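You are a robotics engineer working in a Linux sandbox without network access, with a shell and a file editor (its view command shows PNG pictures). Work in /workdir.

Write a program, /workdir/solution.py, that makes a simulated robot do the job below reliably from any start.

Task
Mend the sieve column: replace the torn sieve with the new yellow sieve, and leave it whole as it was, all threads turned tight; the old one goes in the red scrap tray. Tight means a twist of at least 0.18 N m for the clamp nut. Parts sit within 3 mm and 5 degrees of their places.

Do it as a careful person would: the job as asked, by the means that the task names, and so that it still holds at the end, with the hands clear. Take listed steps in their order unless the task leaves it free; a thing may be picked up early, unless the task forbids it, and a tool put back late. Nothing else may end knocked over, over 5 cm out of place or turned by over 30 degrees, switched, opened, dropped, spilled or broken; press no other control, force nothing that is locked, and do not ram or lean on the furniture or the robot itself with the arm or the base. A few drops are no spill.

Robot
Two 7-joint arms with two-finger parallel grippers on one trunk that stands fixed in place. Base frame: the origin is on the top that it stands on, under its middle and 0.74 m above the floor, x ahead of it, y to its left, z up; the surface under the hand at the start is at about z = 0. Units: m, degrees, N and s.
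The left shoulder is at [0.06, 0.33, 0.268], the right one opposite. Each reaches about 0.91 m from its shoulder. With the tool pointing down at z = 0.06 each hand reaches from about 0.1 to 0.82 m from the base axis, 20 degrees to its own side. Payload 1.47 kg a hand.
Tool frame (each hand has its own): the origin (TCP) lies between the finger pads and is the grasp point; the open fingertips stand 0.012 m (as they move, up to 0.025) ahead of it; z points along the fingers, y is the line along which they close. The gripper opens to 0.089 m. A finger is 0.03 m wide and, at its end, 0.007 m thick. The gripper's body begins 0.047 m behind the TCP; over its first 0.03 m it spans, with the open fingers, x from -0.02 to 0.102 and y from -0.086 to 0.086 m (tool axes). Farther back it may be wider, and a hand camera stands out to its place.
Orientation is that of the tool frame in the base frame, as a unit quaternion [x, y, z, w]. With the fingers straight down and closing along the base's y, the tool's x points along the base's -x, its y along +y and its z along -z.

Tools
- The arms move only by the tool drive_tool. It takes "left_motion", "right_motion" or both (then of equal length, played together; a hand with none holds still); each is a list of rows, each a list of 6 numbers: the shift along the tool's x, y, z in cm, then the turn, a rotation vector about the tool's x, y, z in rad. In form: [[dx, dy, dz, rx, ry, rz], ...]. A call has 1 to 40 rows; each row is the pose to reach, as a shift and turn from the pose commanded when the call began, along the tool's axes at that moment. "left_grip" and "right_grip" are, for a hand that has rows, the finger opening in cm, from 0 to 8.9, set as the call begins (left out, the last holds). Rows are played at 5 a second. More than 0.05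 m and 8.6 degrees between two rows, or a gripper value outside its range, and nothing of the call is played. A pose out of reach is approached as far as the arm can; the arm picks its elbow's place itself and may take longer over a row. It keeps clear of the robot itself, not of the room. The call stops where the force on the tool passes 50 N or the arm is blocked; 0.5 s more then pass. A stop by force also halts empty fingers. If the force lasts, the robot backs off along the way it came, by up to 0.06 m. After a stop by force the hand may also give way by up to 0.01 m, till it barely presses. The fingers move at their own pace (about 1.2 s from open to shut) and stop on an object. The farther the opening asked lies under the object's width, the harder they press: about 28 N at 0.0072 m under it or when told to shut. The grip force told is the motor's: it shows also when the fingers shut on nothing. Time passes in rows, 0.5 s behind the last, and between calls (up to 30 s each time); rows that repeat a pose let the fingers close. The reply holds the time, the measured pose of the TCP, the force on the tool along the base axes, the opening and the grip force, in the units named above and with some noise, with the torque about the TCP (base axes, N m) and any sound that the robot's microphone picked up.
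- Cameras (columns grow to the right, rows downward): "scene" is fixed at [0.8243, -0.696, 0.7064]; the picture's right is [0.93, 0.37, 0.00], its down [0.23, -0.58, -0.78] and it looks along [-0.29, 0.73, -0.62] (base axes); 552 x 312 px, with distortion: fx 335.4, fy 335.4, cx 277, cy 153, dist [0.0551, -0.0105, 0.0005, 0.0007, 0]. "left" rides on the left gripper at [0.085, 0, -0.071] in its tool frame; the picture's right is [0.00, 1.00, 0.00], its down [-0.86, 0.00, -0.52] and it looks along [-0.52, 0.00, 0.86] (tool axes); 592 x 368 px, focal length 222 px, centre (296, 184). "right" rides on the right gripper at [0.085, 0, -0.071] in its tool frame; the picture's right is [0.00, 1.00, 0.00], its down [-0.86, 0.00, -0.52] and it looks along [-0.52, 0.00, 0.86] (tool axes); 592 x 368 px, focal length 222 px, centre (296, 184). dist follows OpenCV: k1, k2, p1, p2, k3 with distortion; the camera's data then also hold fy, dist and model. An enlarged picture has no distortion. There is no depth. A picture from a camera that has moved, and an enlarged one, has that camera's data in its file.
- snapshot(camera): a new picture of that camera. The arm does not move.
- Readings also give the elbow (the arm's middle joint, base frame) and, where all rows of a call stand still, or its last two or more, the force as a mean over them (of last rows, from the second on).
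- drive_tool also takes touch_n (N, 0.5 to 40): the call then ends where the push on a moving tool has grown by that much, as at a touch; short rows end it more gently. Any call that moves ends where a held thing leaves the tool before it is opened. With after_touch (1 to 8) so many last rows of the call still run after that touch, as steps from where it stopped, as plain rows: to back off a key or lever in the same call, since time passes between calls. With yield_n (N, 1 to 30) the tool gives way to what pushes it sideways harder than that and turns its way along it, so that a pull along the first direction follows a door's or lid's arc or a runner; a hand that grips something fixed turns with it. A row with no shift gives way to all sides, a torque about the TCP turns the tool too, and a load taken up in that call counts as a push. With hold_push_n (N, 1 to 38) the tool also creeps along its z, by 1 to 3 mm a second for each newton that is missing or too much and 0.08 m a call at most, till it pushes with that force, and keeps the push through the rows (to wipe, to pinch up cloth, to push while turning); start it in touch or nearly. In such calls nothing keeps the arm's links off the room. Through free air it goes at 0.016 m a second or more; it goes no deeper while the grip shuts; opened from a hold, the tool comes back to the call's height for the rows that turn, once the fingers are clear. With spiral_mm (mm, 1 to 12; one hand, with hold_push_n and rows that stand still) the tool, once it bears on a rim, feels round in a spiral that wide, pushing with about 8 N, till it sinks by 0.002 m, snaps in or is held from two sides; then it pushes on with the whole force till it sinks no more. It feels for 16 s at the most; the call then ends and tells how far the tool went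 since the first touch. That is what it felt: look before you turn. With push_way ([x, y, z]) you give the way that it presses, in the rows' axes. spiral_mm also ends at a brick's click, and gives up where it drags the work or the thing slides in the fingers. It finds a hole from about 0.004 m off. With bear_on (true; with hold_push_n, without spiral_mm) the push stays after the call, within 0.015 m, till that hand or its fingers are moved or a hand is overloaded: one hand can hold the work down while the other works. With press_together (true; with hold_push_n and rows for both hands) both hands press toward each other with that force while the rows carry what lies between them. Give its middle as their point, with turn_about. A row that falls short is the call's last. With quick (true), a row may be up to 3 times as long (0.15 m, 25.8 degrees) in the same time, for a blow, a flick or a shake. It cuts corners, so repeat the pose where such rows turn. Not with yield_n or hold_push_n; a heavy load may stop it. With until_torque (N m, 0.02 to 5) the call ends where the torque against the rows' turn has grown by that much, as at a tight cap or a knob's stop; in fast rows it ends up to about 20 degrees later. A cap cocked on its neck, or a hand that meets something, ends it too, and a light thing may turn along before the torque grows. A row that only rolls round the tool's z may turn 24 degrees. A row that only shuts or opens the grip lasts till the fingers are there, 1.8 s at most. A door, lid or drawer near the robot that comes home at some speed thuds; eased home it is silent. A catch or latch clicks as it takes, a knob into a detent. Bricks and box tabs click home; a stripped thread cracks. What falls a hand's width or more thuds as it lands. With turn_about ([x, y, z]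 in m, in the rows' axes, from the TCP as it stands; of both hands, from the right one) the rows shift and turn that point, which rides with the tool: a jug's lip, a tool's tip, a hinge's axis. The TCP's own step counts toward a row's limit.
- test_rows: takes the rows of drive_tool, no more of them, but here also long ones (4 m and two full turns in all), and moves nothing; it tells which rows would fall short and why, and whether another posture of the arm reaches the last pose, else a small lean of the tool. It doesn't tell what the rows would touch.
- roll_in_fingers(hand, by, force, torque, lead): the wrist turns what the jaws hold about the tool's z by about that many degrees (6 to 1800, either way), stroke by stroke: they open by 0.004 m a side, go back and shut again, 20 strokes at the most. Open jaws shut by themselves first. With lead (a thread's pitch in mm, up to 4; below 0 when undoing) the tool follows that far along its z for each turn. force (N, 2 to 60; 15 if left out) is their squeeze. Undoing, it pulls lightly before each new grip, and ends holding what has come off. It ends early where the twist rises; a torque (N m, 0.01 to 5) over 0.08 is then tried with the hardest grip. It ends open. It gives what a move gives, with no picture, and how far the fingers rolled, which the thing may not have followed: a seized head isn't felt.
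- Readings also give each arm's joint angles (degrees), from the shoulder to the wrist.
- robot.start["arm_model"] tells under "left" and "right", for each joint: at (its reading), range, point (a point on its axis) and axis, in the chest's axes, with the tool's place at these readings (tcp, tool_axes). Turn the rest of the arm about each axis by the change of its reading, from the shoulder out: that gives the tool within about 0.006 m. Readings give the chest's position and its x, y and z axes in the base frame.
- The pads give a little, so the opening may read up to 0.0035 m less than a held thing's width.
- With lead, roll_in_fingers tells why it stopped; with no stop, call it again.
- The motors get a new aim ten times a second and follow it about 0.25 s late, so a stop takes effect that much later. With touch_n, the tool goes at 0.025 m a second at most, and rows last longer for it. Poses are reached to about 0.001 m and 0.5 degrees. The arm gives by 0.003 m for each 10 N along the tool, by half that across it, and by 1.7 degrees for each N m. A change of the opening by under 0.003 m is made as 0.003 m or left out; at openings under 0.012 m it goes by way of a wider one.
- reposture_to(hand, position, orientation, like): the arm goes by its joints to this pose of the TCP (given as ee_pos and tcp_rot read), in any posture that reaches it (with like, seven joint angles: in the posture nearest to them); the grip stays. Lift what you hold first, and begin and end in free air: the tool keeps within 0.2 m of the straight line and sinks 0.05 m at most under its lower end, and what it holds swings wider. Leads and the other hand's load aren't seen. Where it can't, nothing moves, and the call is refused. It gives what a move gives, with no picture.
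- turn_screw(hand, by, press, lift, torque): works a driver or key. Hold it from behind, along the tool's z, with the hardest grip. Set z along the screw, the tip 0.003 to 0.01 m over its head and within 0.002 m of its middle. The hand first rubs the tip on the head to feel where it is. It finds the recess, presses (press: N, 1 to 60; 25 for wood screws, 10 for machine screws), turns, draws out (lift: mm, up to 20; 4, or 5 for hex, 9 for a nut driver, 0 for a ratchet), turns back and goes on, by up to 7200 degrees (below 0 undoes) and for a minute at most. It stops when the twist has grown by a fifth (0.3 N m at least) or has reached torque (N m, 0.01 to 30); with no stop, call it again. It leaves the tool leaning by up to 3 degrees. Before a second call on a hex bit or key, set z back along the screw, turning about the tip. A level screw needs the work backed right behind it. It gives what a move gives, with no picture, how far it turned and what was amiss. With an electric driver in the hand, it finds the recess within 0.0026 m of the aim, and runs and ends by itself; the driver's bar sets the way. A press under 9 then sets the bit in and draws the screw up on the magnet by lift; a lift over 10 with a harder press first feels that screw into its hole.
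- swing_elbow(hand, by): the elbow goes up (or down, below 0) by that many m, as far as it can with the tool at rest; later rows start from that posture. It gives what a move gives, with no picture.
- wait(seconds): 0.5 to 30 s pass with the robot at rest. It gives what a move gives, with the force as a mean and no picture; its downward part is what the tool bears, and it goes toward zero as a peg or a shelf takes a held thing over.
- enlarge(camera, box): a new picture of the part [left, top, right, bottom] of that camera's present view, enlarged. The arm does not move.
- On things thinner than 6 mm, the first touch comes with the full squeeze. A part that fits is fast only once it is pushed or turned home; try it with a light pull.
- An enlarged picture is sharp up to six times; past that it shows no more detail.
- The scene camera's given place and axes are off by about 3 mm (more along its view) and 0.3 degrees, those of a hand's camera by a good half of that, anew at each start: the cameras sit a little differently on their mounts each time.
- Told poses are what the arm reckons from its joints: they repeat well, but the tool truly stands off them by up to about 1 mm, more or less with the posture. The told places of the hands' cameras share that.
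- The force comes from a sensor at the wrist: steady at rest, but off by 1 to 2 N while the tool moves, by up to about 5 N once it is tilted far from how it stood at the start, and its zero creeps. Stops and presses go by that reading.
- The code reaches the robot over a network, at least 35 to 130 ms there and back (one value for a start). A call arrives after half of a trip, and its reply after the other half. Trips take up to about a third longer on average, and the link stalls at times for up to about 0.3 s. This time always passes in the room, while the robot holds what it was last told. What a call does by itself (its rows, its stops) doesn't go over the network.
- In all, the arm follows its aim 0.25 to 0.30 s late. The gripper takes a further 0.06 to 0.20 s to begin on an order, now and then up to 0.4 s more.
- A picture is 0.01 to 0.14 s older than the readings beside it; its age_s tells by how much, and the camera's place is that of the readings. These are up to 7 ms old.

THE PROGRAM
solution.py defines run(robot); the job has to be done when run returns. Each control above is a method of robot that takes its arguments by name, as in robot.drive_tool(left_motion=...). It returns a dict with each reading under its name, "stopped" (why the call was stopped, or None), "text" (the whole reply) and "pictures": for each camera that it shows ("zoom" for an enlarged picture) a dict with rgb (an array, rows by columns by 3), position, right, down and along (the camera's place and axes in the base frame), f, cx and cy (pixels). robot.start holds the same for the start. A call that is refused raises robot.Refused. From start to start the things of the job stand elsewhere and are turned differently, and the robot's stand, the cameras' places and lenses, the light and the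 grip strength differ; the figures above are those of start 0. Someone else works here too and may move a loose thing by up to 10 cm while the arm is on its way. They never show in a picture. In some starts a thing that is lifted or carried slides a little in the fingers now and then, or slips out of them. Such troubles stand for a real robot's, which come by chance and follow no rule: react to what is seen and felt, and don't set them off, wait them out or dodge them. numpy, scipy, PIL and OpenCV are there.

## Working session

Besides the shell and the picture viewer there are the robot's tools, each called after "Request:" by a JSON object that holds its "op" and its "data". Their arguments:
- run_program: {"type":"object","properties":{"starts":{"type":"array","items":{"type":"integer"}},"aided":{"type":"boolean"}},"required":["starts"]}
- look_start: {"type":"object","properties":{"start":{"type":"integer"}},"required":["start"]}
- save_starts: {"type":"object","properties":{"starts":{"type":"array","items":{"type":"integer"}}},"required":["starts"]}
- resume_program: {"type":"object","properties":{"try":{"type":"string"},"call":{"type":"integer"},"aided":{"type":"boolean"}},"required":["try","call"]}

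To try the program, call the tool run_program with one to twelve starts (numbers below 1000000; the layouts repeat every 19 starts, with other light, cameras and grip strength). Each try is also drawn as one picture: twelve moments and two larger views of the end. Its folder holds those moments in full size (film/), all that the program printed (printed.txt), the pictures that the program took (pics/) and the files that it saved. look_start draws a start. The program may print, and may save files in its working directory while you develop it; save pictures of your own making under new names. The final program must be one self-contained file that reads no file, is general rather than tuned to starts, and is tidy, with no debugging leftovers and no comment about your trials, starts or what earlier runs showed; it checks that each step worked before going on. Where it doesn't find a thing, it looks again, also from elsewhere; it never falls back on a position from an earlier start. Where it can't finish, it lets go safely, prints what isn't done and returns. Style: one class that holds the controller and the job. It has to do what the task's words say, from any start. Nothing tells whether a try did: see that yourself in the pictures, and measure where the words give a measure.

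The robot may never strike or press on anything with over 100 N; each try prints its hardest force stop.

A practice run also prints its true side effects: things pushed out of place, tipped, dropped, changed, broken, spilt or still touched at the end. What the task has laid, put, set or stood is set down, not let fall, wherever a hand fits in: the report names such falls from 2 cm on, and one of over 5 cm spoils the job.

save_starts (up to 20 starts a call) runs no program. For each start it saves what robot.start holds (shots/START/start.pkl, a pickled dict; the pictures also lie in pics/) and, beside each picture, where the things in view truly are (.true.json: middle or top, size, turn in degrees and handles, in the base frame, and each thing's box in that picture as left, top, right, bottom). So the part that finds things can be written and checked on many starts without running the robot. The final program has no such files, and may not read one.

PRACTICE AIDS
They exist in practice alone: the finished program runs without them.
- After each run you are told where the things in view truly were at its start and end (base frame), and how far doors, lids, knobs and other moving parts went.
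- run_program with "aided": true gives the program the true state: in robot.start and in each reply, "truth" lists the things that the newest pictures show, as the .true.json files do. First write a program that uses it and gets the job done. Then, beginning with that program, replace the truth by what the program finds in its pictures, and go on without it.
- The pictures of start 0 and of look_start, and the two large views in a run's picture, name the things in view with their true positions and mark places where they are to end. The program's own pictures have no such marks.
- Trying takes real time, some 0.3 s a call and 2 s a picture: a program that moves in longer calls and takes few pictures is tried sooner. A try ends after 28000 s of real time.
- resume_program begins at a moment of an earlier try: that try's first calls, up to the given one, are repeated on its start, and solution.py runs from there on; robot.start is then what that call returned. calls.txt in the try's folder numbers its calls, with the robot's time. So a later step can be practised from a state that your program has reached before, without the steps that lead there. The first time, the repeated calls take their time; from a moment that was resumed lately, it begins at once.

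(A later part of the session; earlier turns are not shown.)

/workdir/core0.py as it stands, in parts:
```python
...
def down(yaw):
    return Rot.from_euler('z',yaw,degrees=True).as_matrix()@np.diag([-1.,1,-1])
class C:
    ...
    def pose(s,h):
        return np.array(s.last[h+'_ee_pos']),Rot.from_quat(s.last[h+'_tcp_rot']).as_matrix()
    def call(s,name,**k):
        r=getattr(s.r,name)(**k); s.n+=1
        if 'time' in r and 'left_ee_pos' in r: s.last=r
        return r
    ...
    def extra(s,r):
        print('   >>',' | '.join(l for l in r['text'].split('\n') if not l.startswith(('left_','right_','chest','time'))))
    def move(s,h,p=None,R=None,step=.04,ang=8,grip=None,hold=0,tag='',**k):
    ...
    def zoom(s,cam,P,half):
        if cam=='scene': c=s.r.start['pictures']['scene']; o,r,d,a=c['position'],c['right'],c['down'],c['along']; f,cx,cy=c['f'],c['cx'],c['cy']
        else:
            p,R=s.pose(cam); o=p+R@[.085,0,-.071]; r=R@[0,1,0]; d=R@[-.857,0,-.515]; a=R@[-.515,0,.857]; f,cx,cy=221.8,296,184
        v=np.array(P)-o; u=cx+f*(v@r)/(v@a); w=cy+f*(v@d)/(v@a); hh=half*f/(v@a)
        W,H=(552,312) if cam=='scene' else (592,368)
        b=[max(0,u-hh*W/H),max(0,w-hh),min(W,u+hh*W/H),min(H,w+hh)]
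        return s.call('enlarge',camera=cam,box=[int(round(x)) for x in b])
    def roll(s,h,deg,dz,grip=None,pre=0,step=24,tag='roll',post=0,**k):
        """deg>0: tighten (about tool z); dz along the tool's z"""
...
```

Request:
{"op": "resume_program", "data": {"try": "005_start1", "call": 26, "aided": true}}

```text
start 1: the program ran to its end; ended at 194 s after 44 calls; force stops 0; side effects: sieves nut b is still touched; picture: runs/008_start1/film.png
truly, at the start (base frame, m): sieve clamp middle [0.535, 0.098, 0.091], turned 138.0 degrees; white fines pan middle [0.535, 0.098, 0.029], turned 138.0 degrees; blue sieve middle [0.535, 0.098, 0.053], turned 138.0 degrees; green sieve middle [0.535, 0.098, 0.077], turned 138.0 degrees; yellow sieve middle [0.508, 0.324, 0.021], turned 90.0 degrees; red sieve middle [0.535, 0.098, 0.125], turned 138.0 degrees; sieve cover middle [0.535, 0.098, 0.146], turned 138.0 degrees; clamp bar middle [0.535, 0.098, 0.164], turned 138.0 degrees; clamp nut middle [0.584, 0.053, 0.179], turned 138.0 degrees; clamp nut middle [0.486, 0.142, 0.179], turned 138.0 degrees; torn sieve middle [0.535, 0.098, 0.101], turned 138.0 degrees; red scrap tray top [0.493, -0.278, 0.004], turned 85.0 degrees; leaflet middle [0.21, 0.023, 0.133], turned 97.0 degrees; drying pan middle [0.26, -0.265, 0.012], turned -79.0 degrees; red scrap tray middle [0.493, -0.278, 0.015], turned 85.0 degrees
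truly, at the end (base frame, m): sieve clamp middle [0.535, 0.098, 0.091], turned 138.0 degrees; white fines pan middle [0.535, 0.098, 0.029], turned 138.0 degrees; blue sieve middle [0.535, 0.098, 0.053], turned 138.0 degrees; green sieve middle [0.535, 0.098, 0.077], turned 138.0 degrees; yellow sieve middle [0.508, 0.324, 0.021], turned 90.0 degrees; red sieve middle [0.535, 0.098, 0.125], turned 138.0 degrees; sieve cover middle [0.535, 0.098, 0.146], turned 138.0 degrees; clamp bar middle [0.535, 0.098, 0.164], turned 138.0 degrees; clamp nut middle [0.584, 0.053, 0.179], turned 138.0 degrees; clamp nut middle [0.486, 0.142, 0.179], turned -89.0 degrees; torn sieve middle [0.535, 0.098, 0.101], turned 138.0 degrees; red scrap tray top [0.493, -0.278, 0.004], turned 85.0 degrees; sieve board middle [0.47, 0.36, 0.007], turned 90.0 degrees; leaflet middle [0.21, 0.023, 0.133], turned 97.0 degrees; drying pan middle [0.26, -0.265, 0.012], turned -79.0 degrees; red scrap tray middle [0.493, -0.278, 0.015], turned 85.0 degrees
.0272 27.4 q7 9.3 stopped in row 19 (left hand): the torque grew by the amount asked; the commanded pose is 
   >> left joints allow a turn about the tool's z of: [180.0, -160.0] | stopped in row 19 (left hand): the torque grew by the amount asked; the commanded pose is now the measured one
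   TRUTH [('sieve clamp', [0.535, 0.098, 0.091], 138.0, 0), ('clamp nut', [0.584, 0.053, 0.179], 138.0, 0), ('clamp nut', [0.486, 0.142, 0.179], -57.0, 0)]
step 30 [0.4857 0.1423 0.1979] e [-0.3  0.3  0. ] [-0.2 -0.1 -0.1] F [0.2, 0.0, 0.2] T [-0.15, -0.03, -0.03] op 0.0272 28.4 q7 6.3 
step 31 [0.4857 0.1423 0.1979] e [-0.3  0.3  0. ] [-0.1 -0.1 -0.2] F [0.0, 0.2, 0.2] T [-0.17, -0.02, 0.04] op 0.0272 28.4 q7 3.5 
step 32 [0.4857 0.1423 0.1979] e [-0.3  0.3  0. ] [-0.2 -0.2 -0.4] F [0.0, 0.0, 0.8] T [0.06, 0.05, -0.07] op 0.0272 28.2 q7 0.7 
step 33 [0.4857 0.1423 0.1979] e [-0.3  0.3  0. ] [-0.1 -0.2 -0.4] F [-0.6, 0.7, 0.3] T [-0.11, -0.12, 0.15] op 0.0269 27.7 q7 -2.2 
step 34 [0.4857 0.1423 0.1979] e [-0.3  0.3  0. ] [ 0.1 -0.3 -0.2] F [-0.2, 0.2, 0.2] T [-0.24, -0.06, 0.05] op 0.0269 27.5 q7 -5.3 
step 35 [0.4857 0.1423 0.1979] e [-0.3  0.3  0. ] [-0.  -0.1 -0.2] F [0.3, -0.2, 0.3] T [0.09, 0.0, 0.12] op 0.0269 28.1 q7 -8.3 
step 36 [0.4857 0.1423 0.1979] e [-0.3  0.3  0. ] [ 0.   0.  -0.4] F [-0.4, -0.2, 0.2] T [-0.14, -0.04, 0.11] op 0.0269 27.7 q7 -11.2 
step 37 [0.4857 0.1423 0.1979] e [-0.3  0.3  0. ] [-0.  -0.1 -0.7] F [0.3, -0.2, 0.2] T [-0.24, -0.03, 0.12] op 0.0269 28.0 q7 -13.8 
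step 38 [0.4857 0.1423 0.1979] e [-0.3  0.3  0. ] [ 0.   0.  -0.8] F [-0.6, -0.4, 0.3] T [-0.06, -0.09, 0.11] op 0.0269 27.5 q7 -16.7 
step 39 [0.4857 0.1422 0.1979] e [-0.3  0.2  0. ] [ 0.   0.  -0.6] F [-0.4, -0.1, 1.4] T [0.05, 0.19, 0.36] op 0.0262 28.1 q7 -19.9 
step 40 [0.4858 0.1422 0.1979] e [-0.2  0.2  0. ] [ 0.  0. -1.] F [-0.9, 0.0, 0.9] T [0.07, -0.06, 0.36] op 0.0262 28.0 q7 -22.5 
step 41 [0.4858 0.1422 0.1979] e [-0.2  0.2  0. ] [ 0.   0.  -0.7] F [-0.7, 0.0, 1.6] T [0.0, 0.33, 0.28] op 0.0269 27.9 q7 -25.8 
step 42 [0.4857 0.1422 0.1979] e [-0.3  0.2  0. ] [ 0.  0. -1.] F [0.0, -0.3, 0.5] T [0.0, -0.32, 0.49] op 0.0269 28.1 q7 -28.6 
step 43 [0.4857 0.1422 0.1978] e [-0.3  0.2 -0.1] [ 0.   0.  -0.8] F [0.0, -0.5, 0.3] T [0.0, -0.37, 0.41] op 0.0269 27.6 q7 -31.8 
   TRUTH [('sieve clamp', [0.535, 0.098, 0.091], 138.0, 0), ('clamp bar', [0.535, 0.098, 0.164], 138.0, 0), ('clamp nut', [0.584, 0.053, 0.179], 138.0, 0), ('clamp nut', [0.486, 0.142, 0.179], -89.0, 0)]
```

```bash
cd /workdir; head -26 runs/008_start1/printed.txt | cut -c1-190; cat runs/008_start1/calls.txt | tail -18 | head -5
```

```text
['chest position', 'chest axes', 'truth', 'pictures', 'arm_model']
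move 1 [0.4861 0.1424 0.2182] e [0.1 0.4 0.2] [ 0.1 -0.1 -0.1] F [0.0, -0.1, 0.0] T [0.02, -0.01, 0.0] op 0.0262 16.4 q7 143.9 
touch 2 [0.4859 0.1426 0.2061] e [-0.1  0.6  6.1] [ 0.1 -0.1 -0.1] F [-2.1, 1.2, 1.0] T [0.03, 0.02, 0.0] op 0.0262 16.7 q7 143.4 stopped in row 13 (left hand): the force on the tool changed
   TRUTH [('clamp nut', [0.584, 0.053, 0.179], 138.0, 0), ('clamp nut', [0.486, 0.142, 0.187], -60.0, 0)]
move 4 [0.4858 0.1426 0.2061] e [-0.2  0.6  1.2] [ 0.1 -0.1 -0.1] F [-1.4, 0.9, 2.7] T [-0.01, 0.01, 0.01] op 0.0262 17.1 q7 143.4 
roll 5 [0.4857 0.1422 0.205 ] e [-0.3  0.2  1.1] [0.1 0.  0.4] F [-0.7, 0.8, 3.0] T [-0.03, 0.02, 0.03] op 0.0262 27.3 q7 -146.9 
pull 6 [0.4857 0.1422 0.205 ] e [-0.3  0.2 -2.9] [0.1 0.  0.1] F [0.1, 0.4, 0.1] T [-0.03, 0.0, -0.03] op 0.0262 27.1 q7 -146.6 stopped in row 5 (left hand): the force on the tool changed by
move 7 [0.4857 0.1422 0.205 ] e [-0.3  0.2  1.1] [0.1 0.  0.1] F [-0.8, 0.6, 2.5] T [-0.01, 0.04, -0.03] op 0.0262 27.3 q7 -146.6 
   TRUTH [('clamp nut', [0.584, 0.053, 0.179], 138.0, 0), ('clamp nut', [0.486, 0.142, 0.186], 10.0, 0)]
roll 10 [0.4857 0.1421 0.2026] e [-0.3  0.1 -0.3] [0.1 0.  0. ] F [-0.2, 0.0, 0.4] T [-0.02, -0.01, 0.02] op 0.0269 27.9 q7 -146.4 
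pull 11 [0.4857 0.1421 0.2026] e [-0.3  0.1 -4.3] [ 0.1  0.  -0.1] F [-0.2, 0.1, 0.2] T [-0.02, 0.02, -0.02] op 0.0269 27.8 q7 -146.3 stopped in row 4 (left hand): the force on the tool chan
move 12 [0.4857 0.1421 0.2026] e [-0.3  0.1 -0.3] [ 0.1  0.  -0.1] F [-0.1, -0.1, 0.0] T [0.01, 0.02, -0.02] op 0.0269 27.6 q7 -146.3 
   TRUTH [('clamp nut', [0.584, 0.053, 0.179], 138.0, 0), ('clamp nut', [0.486, 0.142, 0.185], 80.0, 0)]
roll 15 [0.486  0.1421 0.202 ] e [0.  0.1 0.1] [ 0.  -0.1 -0.2] F [0.2, -0.1, 0.4] T [-0.03, 0.03, 0.01] op 0.0269 28.0 q7 -146.0 
roll 17 [0.4859 0.1422 0.2015] e [-0.1  0.2  0.6] [-0.   0.1  0. ] F [0.2, 0.2, 1.0] T [-0.06, -0.03, -0.01] op 0.0272 28.6 q7 -146.3 
roll 19 [0.4859 0.1424 0.2001] e [-0.1  0.4  0.2] [-0.1 -0.   0.2] F [0.0, 0.4, 0.4] T [-0.02, -0.02, 0.01] op 0.0272 27.7 q7 -146.2 
roll 21 [0.4858 0.1422 0.199 ] e [-0.2  0.2  0.1] [-0.1  0.1 -0.3] F [-0.1, 0.6, 0.4] T [-0.07, -0.02, -0.03] op 0.0275 27.7 q7 -145.7 
roll 23 [0.4862 0.1422 0.1977] e [ 0.2  0.2 -0.2] [-0.1  0.1 -0.1] F [0.0, 0.4, 0.4] T [0.0, -0.04, -0.02] op 0.0275 28.7 q7 -145.9 
pull 24 [0.4862 0.1422 0.1977] e [ 0.2  0.2 -4.2] [-0.1  0.1 -0.2] F [-0.2, 0.6, 0.4] T [-0.06, 0.0, -0.02] op 0.0275 28.4 q7 -145.7 stopped in row 5 (left hand): the force on the tool chang
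move 25 [0.4862 0.1422 0.1977] e [ 0.2  0.2 -0.2] [-0.1  0.1 -0.2] F [-0.1, 0.3, 0.5] T [-0.03, -0.01, -0.03] op 0.0275 28.1 q7 -145.7 
   TRUTH [('clamp nut', [0.584, 0.053, 0.179], 138.0, 0), ('clamp nut', [0.486, 0.142, 0.18], 71.0, 0)]
roll 28 [0.4857 0.1423 0.1979] e [-0.3  0.3  1.1] [  -0.2    0.3 -155.5] F [-1.0, 0.9, 1.3] T [0.13, 0.05, 0.02] op 0.0272 27.4 q7 9.3 stopped in row 19 (left hand): the torque grew by the a
   >> left joints allow a turn about the tool's z of: [180.0, -160.0] | stopped in row 19 (left hand): the torque grew by the amount asked; the commanded pose is now the measured one
   TRUTH [('sieve clamp', [0.535, 0.098, 0.091], 138.0, 0), ('clamp nut', [0.584, 0.053, 0.179], 138.0, 0), ('clamp nut', [0.486, 0.142, 0.179], -57.0, 0)]
step 30 [0.4857 0.1423 0.1979] e [-0.3  0.3  0. ] [-0.2 -0.1 -0.1] F [0.2, 0.0, 0.2] T [-0.15, -0.03, -0.03] op 0.0272 28.4 q7 6.3 
step 31 [0.4857 0.1423 0.1979] e [-0.3  0.3  0. ] [-0.1 -0.1 -0.2] F [0.0, 0.2, 0.2] T [-0.17, -0.02, 0.04] op 0.0272 28.4 q7 3.5 
53 169.8 s drive_tool
54 174.6 s drive_tool
55 174.7 s snapshot
56 176.1 s drive_tool
57 177.5 s drive_tool
```

```bash
cd /workdir; cat > e1.py <<'E'
def run(robot):
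    c=C(robot); h='left'; c.quiet=True
    def yaw(): Rm=c.pose(h)[1]; return np.degrees(np.arctan2(Rm[1,1],Rm[0,1]))-90
    c.cmd[h]=(np.array([.486,.142,.1979]),down(yaw()))
    def tz(n=4):
        out=[]
        for i in range(n): out.append(c.call('wait',seconds=.5)[h+'_torque'][2])
        return out
    def ny(i): 
        z=c.call('snapshot',camera='scene'); return [t['yaw'] for t in z['truth'] if t['name']=='clamp nut'][i]
    def steps(n,d,i):
        for k in range(n):
            r=c.roll(h,d,0,post=3,step=3); print(round(yaw(),1),'nut',ny(i),r[h+'_torque'][2],tz(3),r[h+'_opening'],[l for l in r['text'].split('\n') if 'oun' in l or 'hear' in l])
    steps(9,9,1)
    print('loosen'); steps(6,-6,1)
    c.move(h,grip=.045,hold=4)
    c.move(h,[.486,.142,.24])
    c.move(h,[.584,.053,.24],down(120))
    c.move(h,[.584,.053,.197],step=.02)
    c.move(h,grip=0,hold=5)
    print('other, loosen'); steps(9,-3,0)
E
cat core0.py e1.py > solution.py
```

```text
(no output)
```

Request:
{"op": "resume_program", "data": {"try": "008_start1", "call": 55, "aided": true}}

```text
start 1: the program ran to its end; ended at 299 s after 125 calls; force stops 0; side effects: sieves nut a is still touched; picture: runs/009_start1/film.png
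truly, at the start (base frame, m): sieve clamp middle [0.535, 0.098, 0.091], turned 138.0 degrees; white fines pan middle [0.535, 0.098, 0.029], turned 138.0 degrees; blue sieve middle [0.535, 0.098, 0.053], turned 138.0 degrees; green sieve middle [0.535, 0.098, 0.077], turned 138.0 degrees; yellow sieve middle [0.508, 0.324, 0.021], turned 90.0 degrees; red sieve middle [0.535, 0.098, 0.125], turned 138.0 degrees; sieve cover middle [0.535, 0.098, 0.146], turned 138.0 degrees; clamp bar middle [0.535, 0.098, 0.164], turned 138.0 degrees; clamp nut middle [0.584, 0.053, 0.179], turned 138.0 degrees; clamp nut middle [0.486, 0.142, 0.179], turned 138.0 degrees; torn sieve middle [0.535, 0.098, 0.101], turned 138.0 degrees; red scrap tray top [0.493, -0.278, 0.004], turned 85.0 degrees; leaflet middle [0.21, 0.023, 0.133], turned 97.0 degrees; drying pan middle [0.26, -0.265, 0.012], turned -79.0 degrees; red scrap tray middle [0.493, -0.278, 0.015], turned 85.0 degrees
truly, at the end (base frame, m): sieve clamp middle [0.535, 0.098, 0.091], turned 138.0 degrees; white fines pan middle [0.535, 0.098, 0.029], turned 138.0 degrees; blue sieve middle [0.535, 0.098, 0.053], turned 138.0 degrees; green sieve middle [0.535, 0.098, 0.077], turned 138.0 degrees; yellow sieve middle [0.508, 0.324, 0.021], turned 90.0 degrees; red sieve middle [0.535, 0.098, 0.125], turned 138.0 degrees; sieve cover middle [0.535, 0.098, 0.146], turned 138.0 degrees; clamp bar middle [0.535, 0.098, 0.164], turned 138.0 degrees; clamp nut middle [0.584, 0.054, 0.179], turned 165.0 degrees; clamp nut middle [0.486, 0.142, 0.179], turned -61.0 degrees; torn sieve middle [0.535, 0.098, 0.101], turned 138.0 degrees; red scrap tray top [0.493, -0.278, 0.004], turned 85.0 degrees; drying pan middle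 [0.26, -0.265, 0.012], turned -79.0 degrees; sieve board middle [0.47, 0.36, 0.007], turned 90.0 degrees; red scrap tray middle [0.493, -0.278, 0.015], turned 85.0 degrees; leaflet middle [0.21, 0.023, 0.133], turned 97.0 degrees
-203.3 nut -64.0 -0.06 [-0.02, -0.11, -0.12] 0.0272 []
-212.0 nut -71.0 0.28 [0.22, 0.21, 0.04] 0.0269 []
-220.9 nut -78.0 0.37 [0.01, 0.19, 0.28] 0.0269 []
-229.7 nut -84.0 0.44 [0.25, 0.07, 0.25] 0.0269 []
-238.8 nut -90.0 0.47 [0.18, 0.25, 0.13] 0.0272 []
-247.7 nut -90.0 0.28 [0.12, 0.26, 0.07] 0.0275 []
-257.1 nut -90.0 0.22 [0.06, -0.1, 0.02] 0.0275 []
-266.5 nut -90.0 0.08 [0.02, -0.23, -0.25] 0.0269 []
85.2 nut -90.0 0.32 [0.27, 0.19, 0.18] 0.0272 []
loosen
90.0 nut -90.0 -0.27 [-0.09, -0.05, -0.13] 0.0262 []
-263.8 nut -85.0 -0.04 [-0.11, -0.05, -0.03] 0.0269 []
-257.7 nut -79.0 -0.3 [0.01, -0.21, 0.07] 0.0269 []
-252.0 nut -74.0 -0.24 [-0.22, -0.17, -0.09] 0.0269 []
-245.5 nut -67.0 -0.11 [-0.05, 0.01, -0.03] 0.0269 []
-239.5 nut -61.0 0.06 [0.1, 0.05, 0.02] 0.0269 []
other, loosen
-237.2 nut 141.0 -0.05 [0.01, -0.01, -0.01] 0.0282 []
-234.1 nut 144.0 -0.02 [-0.01, -0.04, 0.02] 0.0282 []
-230.9 nut 147.0 0.03 [-0.01, -0.01, 0.01] 0.0282 []
-227.9 nut 150.0 -0.01 [0.0, 0.0, 0.02] 0.0282 []
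-224.9 nut 153.0 0.01 [0.01, 0.01, 0.0] 0.0282 []
-221.9 nut 156.0 -0.01 [-0.01, -0.01, -0.01] 0.0282 []
-218.8 nut 159.0 0.01 [0.01, 0.01, 0.01] 0.0282 []
-216.2 nut 161.0 -0.03 [-0.01, -0.02, -0.01] 0.0282 []
-212.8 nut 165.0 0.0 [0.0, 0.0, 0.01] 0.0282 []
```

```bash
cd /workdir; cat > e1.py <<'E'
def run(robot):
    c=C(robot); h='left'; c.quiet=True
    c.move('right',[.35,-.25,.36],down(-90))
    def yaw(): Rm=c.pose(h)[1]; return np.degrees(np.arctan2(Rm[1,1],Rm[0,1]))-90
    def ny(i): 
        z=c.call('snapshot',camera='scene'); return [t['yaw'] for t in z['truth'] if t['name']=='clamp nut'][i]
    def steps(n,d,i):
        for k in range(n):
            r=c.roll(h,d,0,post=4,step=3); print(round(yaw(),1),'nut',ny(i),r[h+'_torque'],r[h+'_opening'])
        print([l for l in r['text'].split('\n') if 'mean' in l])
    c.move(h,[.486,.142,.25],down(150),grip=.045)
    c.move(h,[.486,.142,.1955],step=.02)
    c.move(h,grip=0,hold=5)
    print('loosen fresh'); steps(4,-1.5,1)
    print('tighten'); steps(14,3,1)
    c.roll(h,-100,0); print(ny(1))
    for tq in (.25,.25,.35,.6):
        r=c.call('roll_in_fingers',hand=h,by=180,force=30,torque=tq,lead=1.25); c.extra(r); print(tq,r['time'],'nut',ny(1),r[h+'_ee_pos'],r[h+'_opening'])
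E
cat core0.py e1.py > solution.py
```

```text
(no output)
```

Request:
{"op": "run_program", "data": {"starts": [1], "aided": true}}

```text
start 1: the program ran to its end; ended at 96 s after 50 calls; force stops 0; side effects: none; picture: runs/010_start1/film.png
truly, at the start (base frame, m): sieve clamp middle [0.535, 0.098, 0.091], turned 138.0 degrees; white fines pan middle [0.535, 0.098, 0.029], turned 138.0 degrees; blue sieve middle [0.535, 0.098, 0.053], turned 138.0 degrees; green sieve middle [0.535, 0.098, 0.077], turned 138.0 degrees; yellow sieve middle [0.508, 0.324, 0.021], turned 90.0 degrees; red sieve middle [0.535, 0.098, 0.125], turned 138.0 degrees; sieve cover middle [0.535, 0.098, 0.146], turned 138.0 degrees; clamp bar middle [0.535, 0.098, 0.164], turned 138.0 degrees; clamp nut middle [0.584, 0.053, 0.179], turned 138.0 degrees; clamp nut middle [0.486, 0.142, 0.179], turned 138.0 degrees; torn sieve middle [0.535, 0.098, 0.101], turned 138.0 degrees; red scrap tray top [0.493, -0.278, 0.004], turned 85.0 degrees; leaflet middle [0.21, 0.023, 0.133], turned 97.0 degrees; drying pan middle [0.26, -0.265, 0.012], turned -79.0 degrees; red scrap tray middle [0.493, -0.278, 0.015], turned 85.0 degrees
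truly, at the end (base frame, m): sieve clamp middle [0.535, 0.098, 0.091], turned 138.0 degrees; white fines pan middle [0.535, 0.098, 0.029], turned 138.0 degrees; blue sieve middle [0.535, 0.098, 0.053], turned 138.0 degrees; green sieve middle [0.535, 0.098, 0.077], turned 138.0 degrees; yellow sieve middle [0.508, 0.324, 0.021], turned 90.0 degrees; red sieve middle [0.535, 0.098, 0.125], turned 138.0 degrees; sieve cover middle [0.535, 0.098, 0.146], turned 138.0 degrees; clamp bar middle [0.535, 0.098, 0.164], turned 138.0 degrees; clamp nut middle [0.584, 0.053, 0.179], turned 138.0 degrees; clamp nut middle [0.486, 0.142, 0.179], turned 115.0 degrees; torn sieve middle [0.535, 0.098, 0.101], turned 138.0 degrees; red scrap tray top [0.493, -0.278, 0.004], turned 85.0 degrees; sieve board middle [0.47, 0.36, 0.007], turned 90.0 degrees; leaflet middle [0.21, 0.023, 0.133], turned 97.0 degrees; drying pan middle [0.26, -0.265, 0.012], turned -79.0 degrees; red scrap tray middle [0.493, -0.278, 0.015], turned 85.0 degrees
loosen fresh
-208.5 nut 139.0 [-0.04, -0.15, -0.15] 0.0275
-206.9 nut 141.0 [-0.08, 0.13, 0.06] 0.0275
-205.5 nut 142.0 [-0.15, -0.06, -0.05] 0.0275
-204.0 nut 143.0 [0.05, -0.06, -0.02] 0.0275
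['left_mean force: [-0.08, 0.16, 0.42]', 'right_mean force: [-0.3, 0.17, 0.14]']
tighten
-206.9 nut 141.0 [0.02, -0.08, -0.03] 0.0275
-209.5 nut 138.0 [-0.02, 0.06, 0.21] 0.0275
-212.6 nut 136.0 [0.06, 0.06, 0.1] 0.0275
-215.9 nut 135.0 [-0.03, -0.05, 0.02] 0.0275
-218.6 nut 135.0 [-0.1, -0.09, 0.03] 0.0272
-221.6 nut 135.0 [0.13, 0.04, 0.07] 0.0269
-224.7 nut 132.0 [-0.03, 0.11, 0.25] 0.0269
-227.4 nut 130.0 [-0.1, 0.01, 0.3] 0.0269
-230.6 nut 128.0 [0.04, 0.11, 0.29] 0.0262
-233.4 nut 126.0 [0.13, -0.17, 0.33] 0.0262
-236.4 nut 124.0 [-0.08, 0.18, 0.29] 0.0262
-239.3 nut 122.0 [0.09, -0.06, 0.51] 0.0262
-242.3 nut 119.0 [-0.19, -0.03, 0.2] 0.0269
-245.4 nut 117.0 [-0.16, -0.03, 0.19] 0.0269
['left_mean force: [-0.64, -0.38, 0.3]', 'right_mean force: [-0.32, 0.18, 0.12]']
-147.0
   >> fingers rolled: 62.0 | strokes: 3 | stopped: the twist at the wrist rose to the torque asked for
0.25 57.2 nut 130.0 [0.4858, 0.1427, 0.1957] 0.0403
   >> fingers rolled: 0.0 | strokes: 2 | stopped: the twist at the wrist rose to the torque asked for
0.25 69.9 nut 128.0 [0.4859, 0.1427, 0.1957] 0.0403
   >> fingers rolled: 0.0 | strokes: 2 | stopped: the twist at the wrist rose to the torque asked for
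0.35 82.6 nut 127.0 [0.4859, 0.1427, 0.1957] 0.0403
   >> fingers rolled: 0.0 | strokes: 2 | stopped: the twist at the wrist rose to the torque asked for
0.6 95.7 nut 115.0 [0.4861, 0.1425, 0.1957] 0.0397
```

```bash
cd /workdir; cat > e1.py <<'E'
import json
SH={'left':np.array([.06,.33]),'right':np.array([.06,-.33])}
def run(robot):
    c=C(robot); c.quiet=True
    log=open('log.txt','w')
    yaw={'left':0.,'right':360.}
    def bear(h,p): return np.degrees(np.arctan2(p[1]-SH[h][1],p[0]-SH[h][0]))
    def go(h,p,y=None,grip=None,step=.04,**k):
        p=np.array(p,float); p0,R0=c.cmd[h]
        if y is None: y=yaw[h]
        y=(y-bear(h,p))%360+bear(h,p)
        n=int(max(1,np.ceil(np.linalg.norm(p-p0)/step),np.ceil(abs(y-yaw[h])/8.4)))
        rows=[[*map(float,R0.T@(p-p0)*100*i/n),0,0,float(-np.radians(y-yaw[h])*i/n)] for i in range(1,n+1)]
        if grip is not None: k[h+'_grip']=grip*100
        r=c.call('drive_tool',**{h+'_motion':rows},**k)
        c.cmd[h]=(p,down(y)); yaw[h]=y
        if r['stopped']:
            print('STOP',r['time'],r['stopped'],r[h+'_opening'],file=log); c.cmd[h]=(c.pose(h)[0],down(y))
        print('go',h,p,round(y),'err',np.round((c.pose(h)[0]-p)*1e3,1),r[h+'_joint angles'],r[h+'_elbow'],file=log)
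        return r
    seen={}
    def watch(tag,z=None):
        z=z or c.call('snapshot',camera='scene')
        for t in z['truth']:
            if 'centre' not in t or t['name']=='clamp nut': continue
            o=seen.get(t['name'])
            if o and np.linalg.norm(np.subtract(o['centre'],t['centre']))>.004 and t['name']!='yellow sieve': print('MOVED',tag,t['name'],o['centre'],t['centre'],o['yaw'],t['yaw'],file=log)
            seen[t['name']]=t
        y=seen['yellow sieve']; p,R=c.pose('left')
        print('Y',tag,c.last['time'],y['centre'],y['yaw'],y['tilt'],'inhand',np.round(R.T@(y['centre']-p)*1e3,1),round((y['yaw']-yaw['left'])%360),c.last['left_opening'],file=log)
    watch('start',robot.start)
    col=np.array(seen['sieve clamp']['centre']); cy=seen['sieve clamp']['yaw']
    ax=np.array([np.cos(np.radians(cy)),np.sin(np.radians(cy)),0])
    nuts=[np.r_[col[:2],.19]+s*.066*ax for s in(-1,1)]
    c.zoom('scene',col,.12)
    go('left',[.47,.24,.33],15); c.call('snapshot',camera='left')
    go('right',[.47,-.24,.33],-15); c.call('snapshot',camera='right')
    watch('over')
    h='left' if max(np.linalg.norm(n[:2]-SH['left']) for n in nuts)<max(np.linalg.norm(n[:2]-SH['right']) for n in nuts) else 'right'
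    o='left' if h=='right' else 'right'
    go(o,[.32,np.sign(SH[o][1])*.42,.34],bear(o,[.32,np.sign(SH[o][1])*.42])+(40 if o=='left' else -40))
    for k in(90,-90):
        go(h,[col[0],col[1],.26],cy+k); c.call('snapshot',camera=h)
        for n in nuts: c.zoom(h,n,.022)
    n=min(nuts,key=lambda n:np.linalg.norm(n[:2]-SH[h]))
    for k in(90,270):
        go(h,[n[0],n[1],.235],bear(h,n)+k); c.zoom(h,n,.022)
    watch('col')
    if h=='right': go(h,[.32,-.42,.34],-70)
    h='left'
    Y=np.array(seen['yellow sieve']['centre'])
    go(h,[Y[0],Y[1],.3],90,grip=.085)
    for k in(100,180,270):
        go(h,[Y[0],Y[1],.11],k); z=c.call('snapshot',camera=h); watch('hover',z); Y=np.array(seen['yellow sieve']['centre']); c.zoom(h,[Y[0],Y[1],.03],.042)
    for i in range(5):
        watch('pre'); y=seen['yellow sieve']; Y=np.array(y['centre'])
        if y['tilt']>5 or Y[2]<0: break
        go(h,[Y[0],Y[1],.1],90); watch('pre2')
        if np.linalg.norm(np.subtract(seen['yellow sieve']['centre'],Y))>.004: continue
        r=go(h,[Y[0],Y[1],Y[2]+.014],step=.02,touch_n=8)
        c.move(h,grip=0,hold=5); watch('grip')
        if i==0: c.zoom(h,[Y[0],Y[1],.03],.045)
        for j,p in enumerate(([Y[0],Y[1],.08],[Y[0],Y[1],.25],[.45,.2,.25],[Y[0],Y[1],.2],[Y[0],Y[1],Y[2]+.022])):
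            r=go(h,p,step=.025); 
            if j in(0,2,4) or r['stopped']: watch('carry%d'%j)
            if r['stopped']: c.call('snapshot',camera=h); print(r['text'],file=log); break
        else: go(h,[Y[0],Y[1],Y[2]+.008],step=.003,touch_n=3)
        c.move(h,grip=.085,hold=4)
        go(h,np.r_[c.cmd[h][0][:2],max(.1,c.cmd[h][0][2])])
    watch('end'); log.close()
E
cat core0.py e1.py | sed 's/if s.quiet and not r\[.stopped.\]: return/if s.quiet: return/' > solution.py
```

```text
(no output)
```

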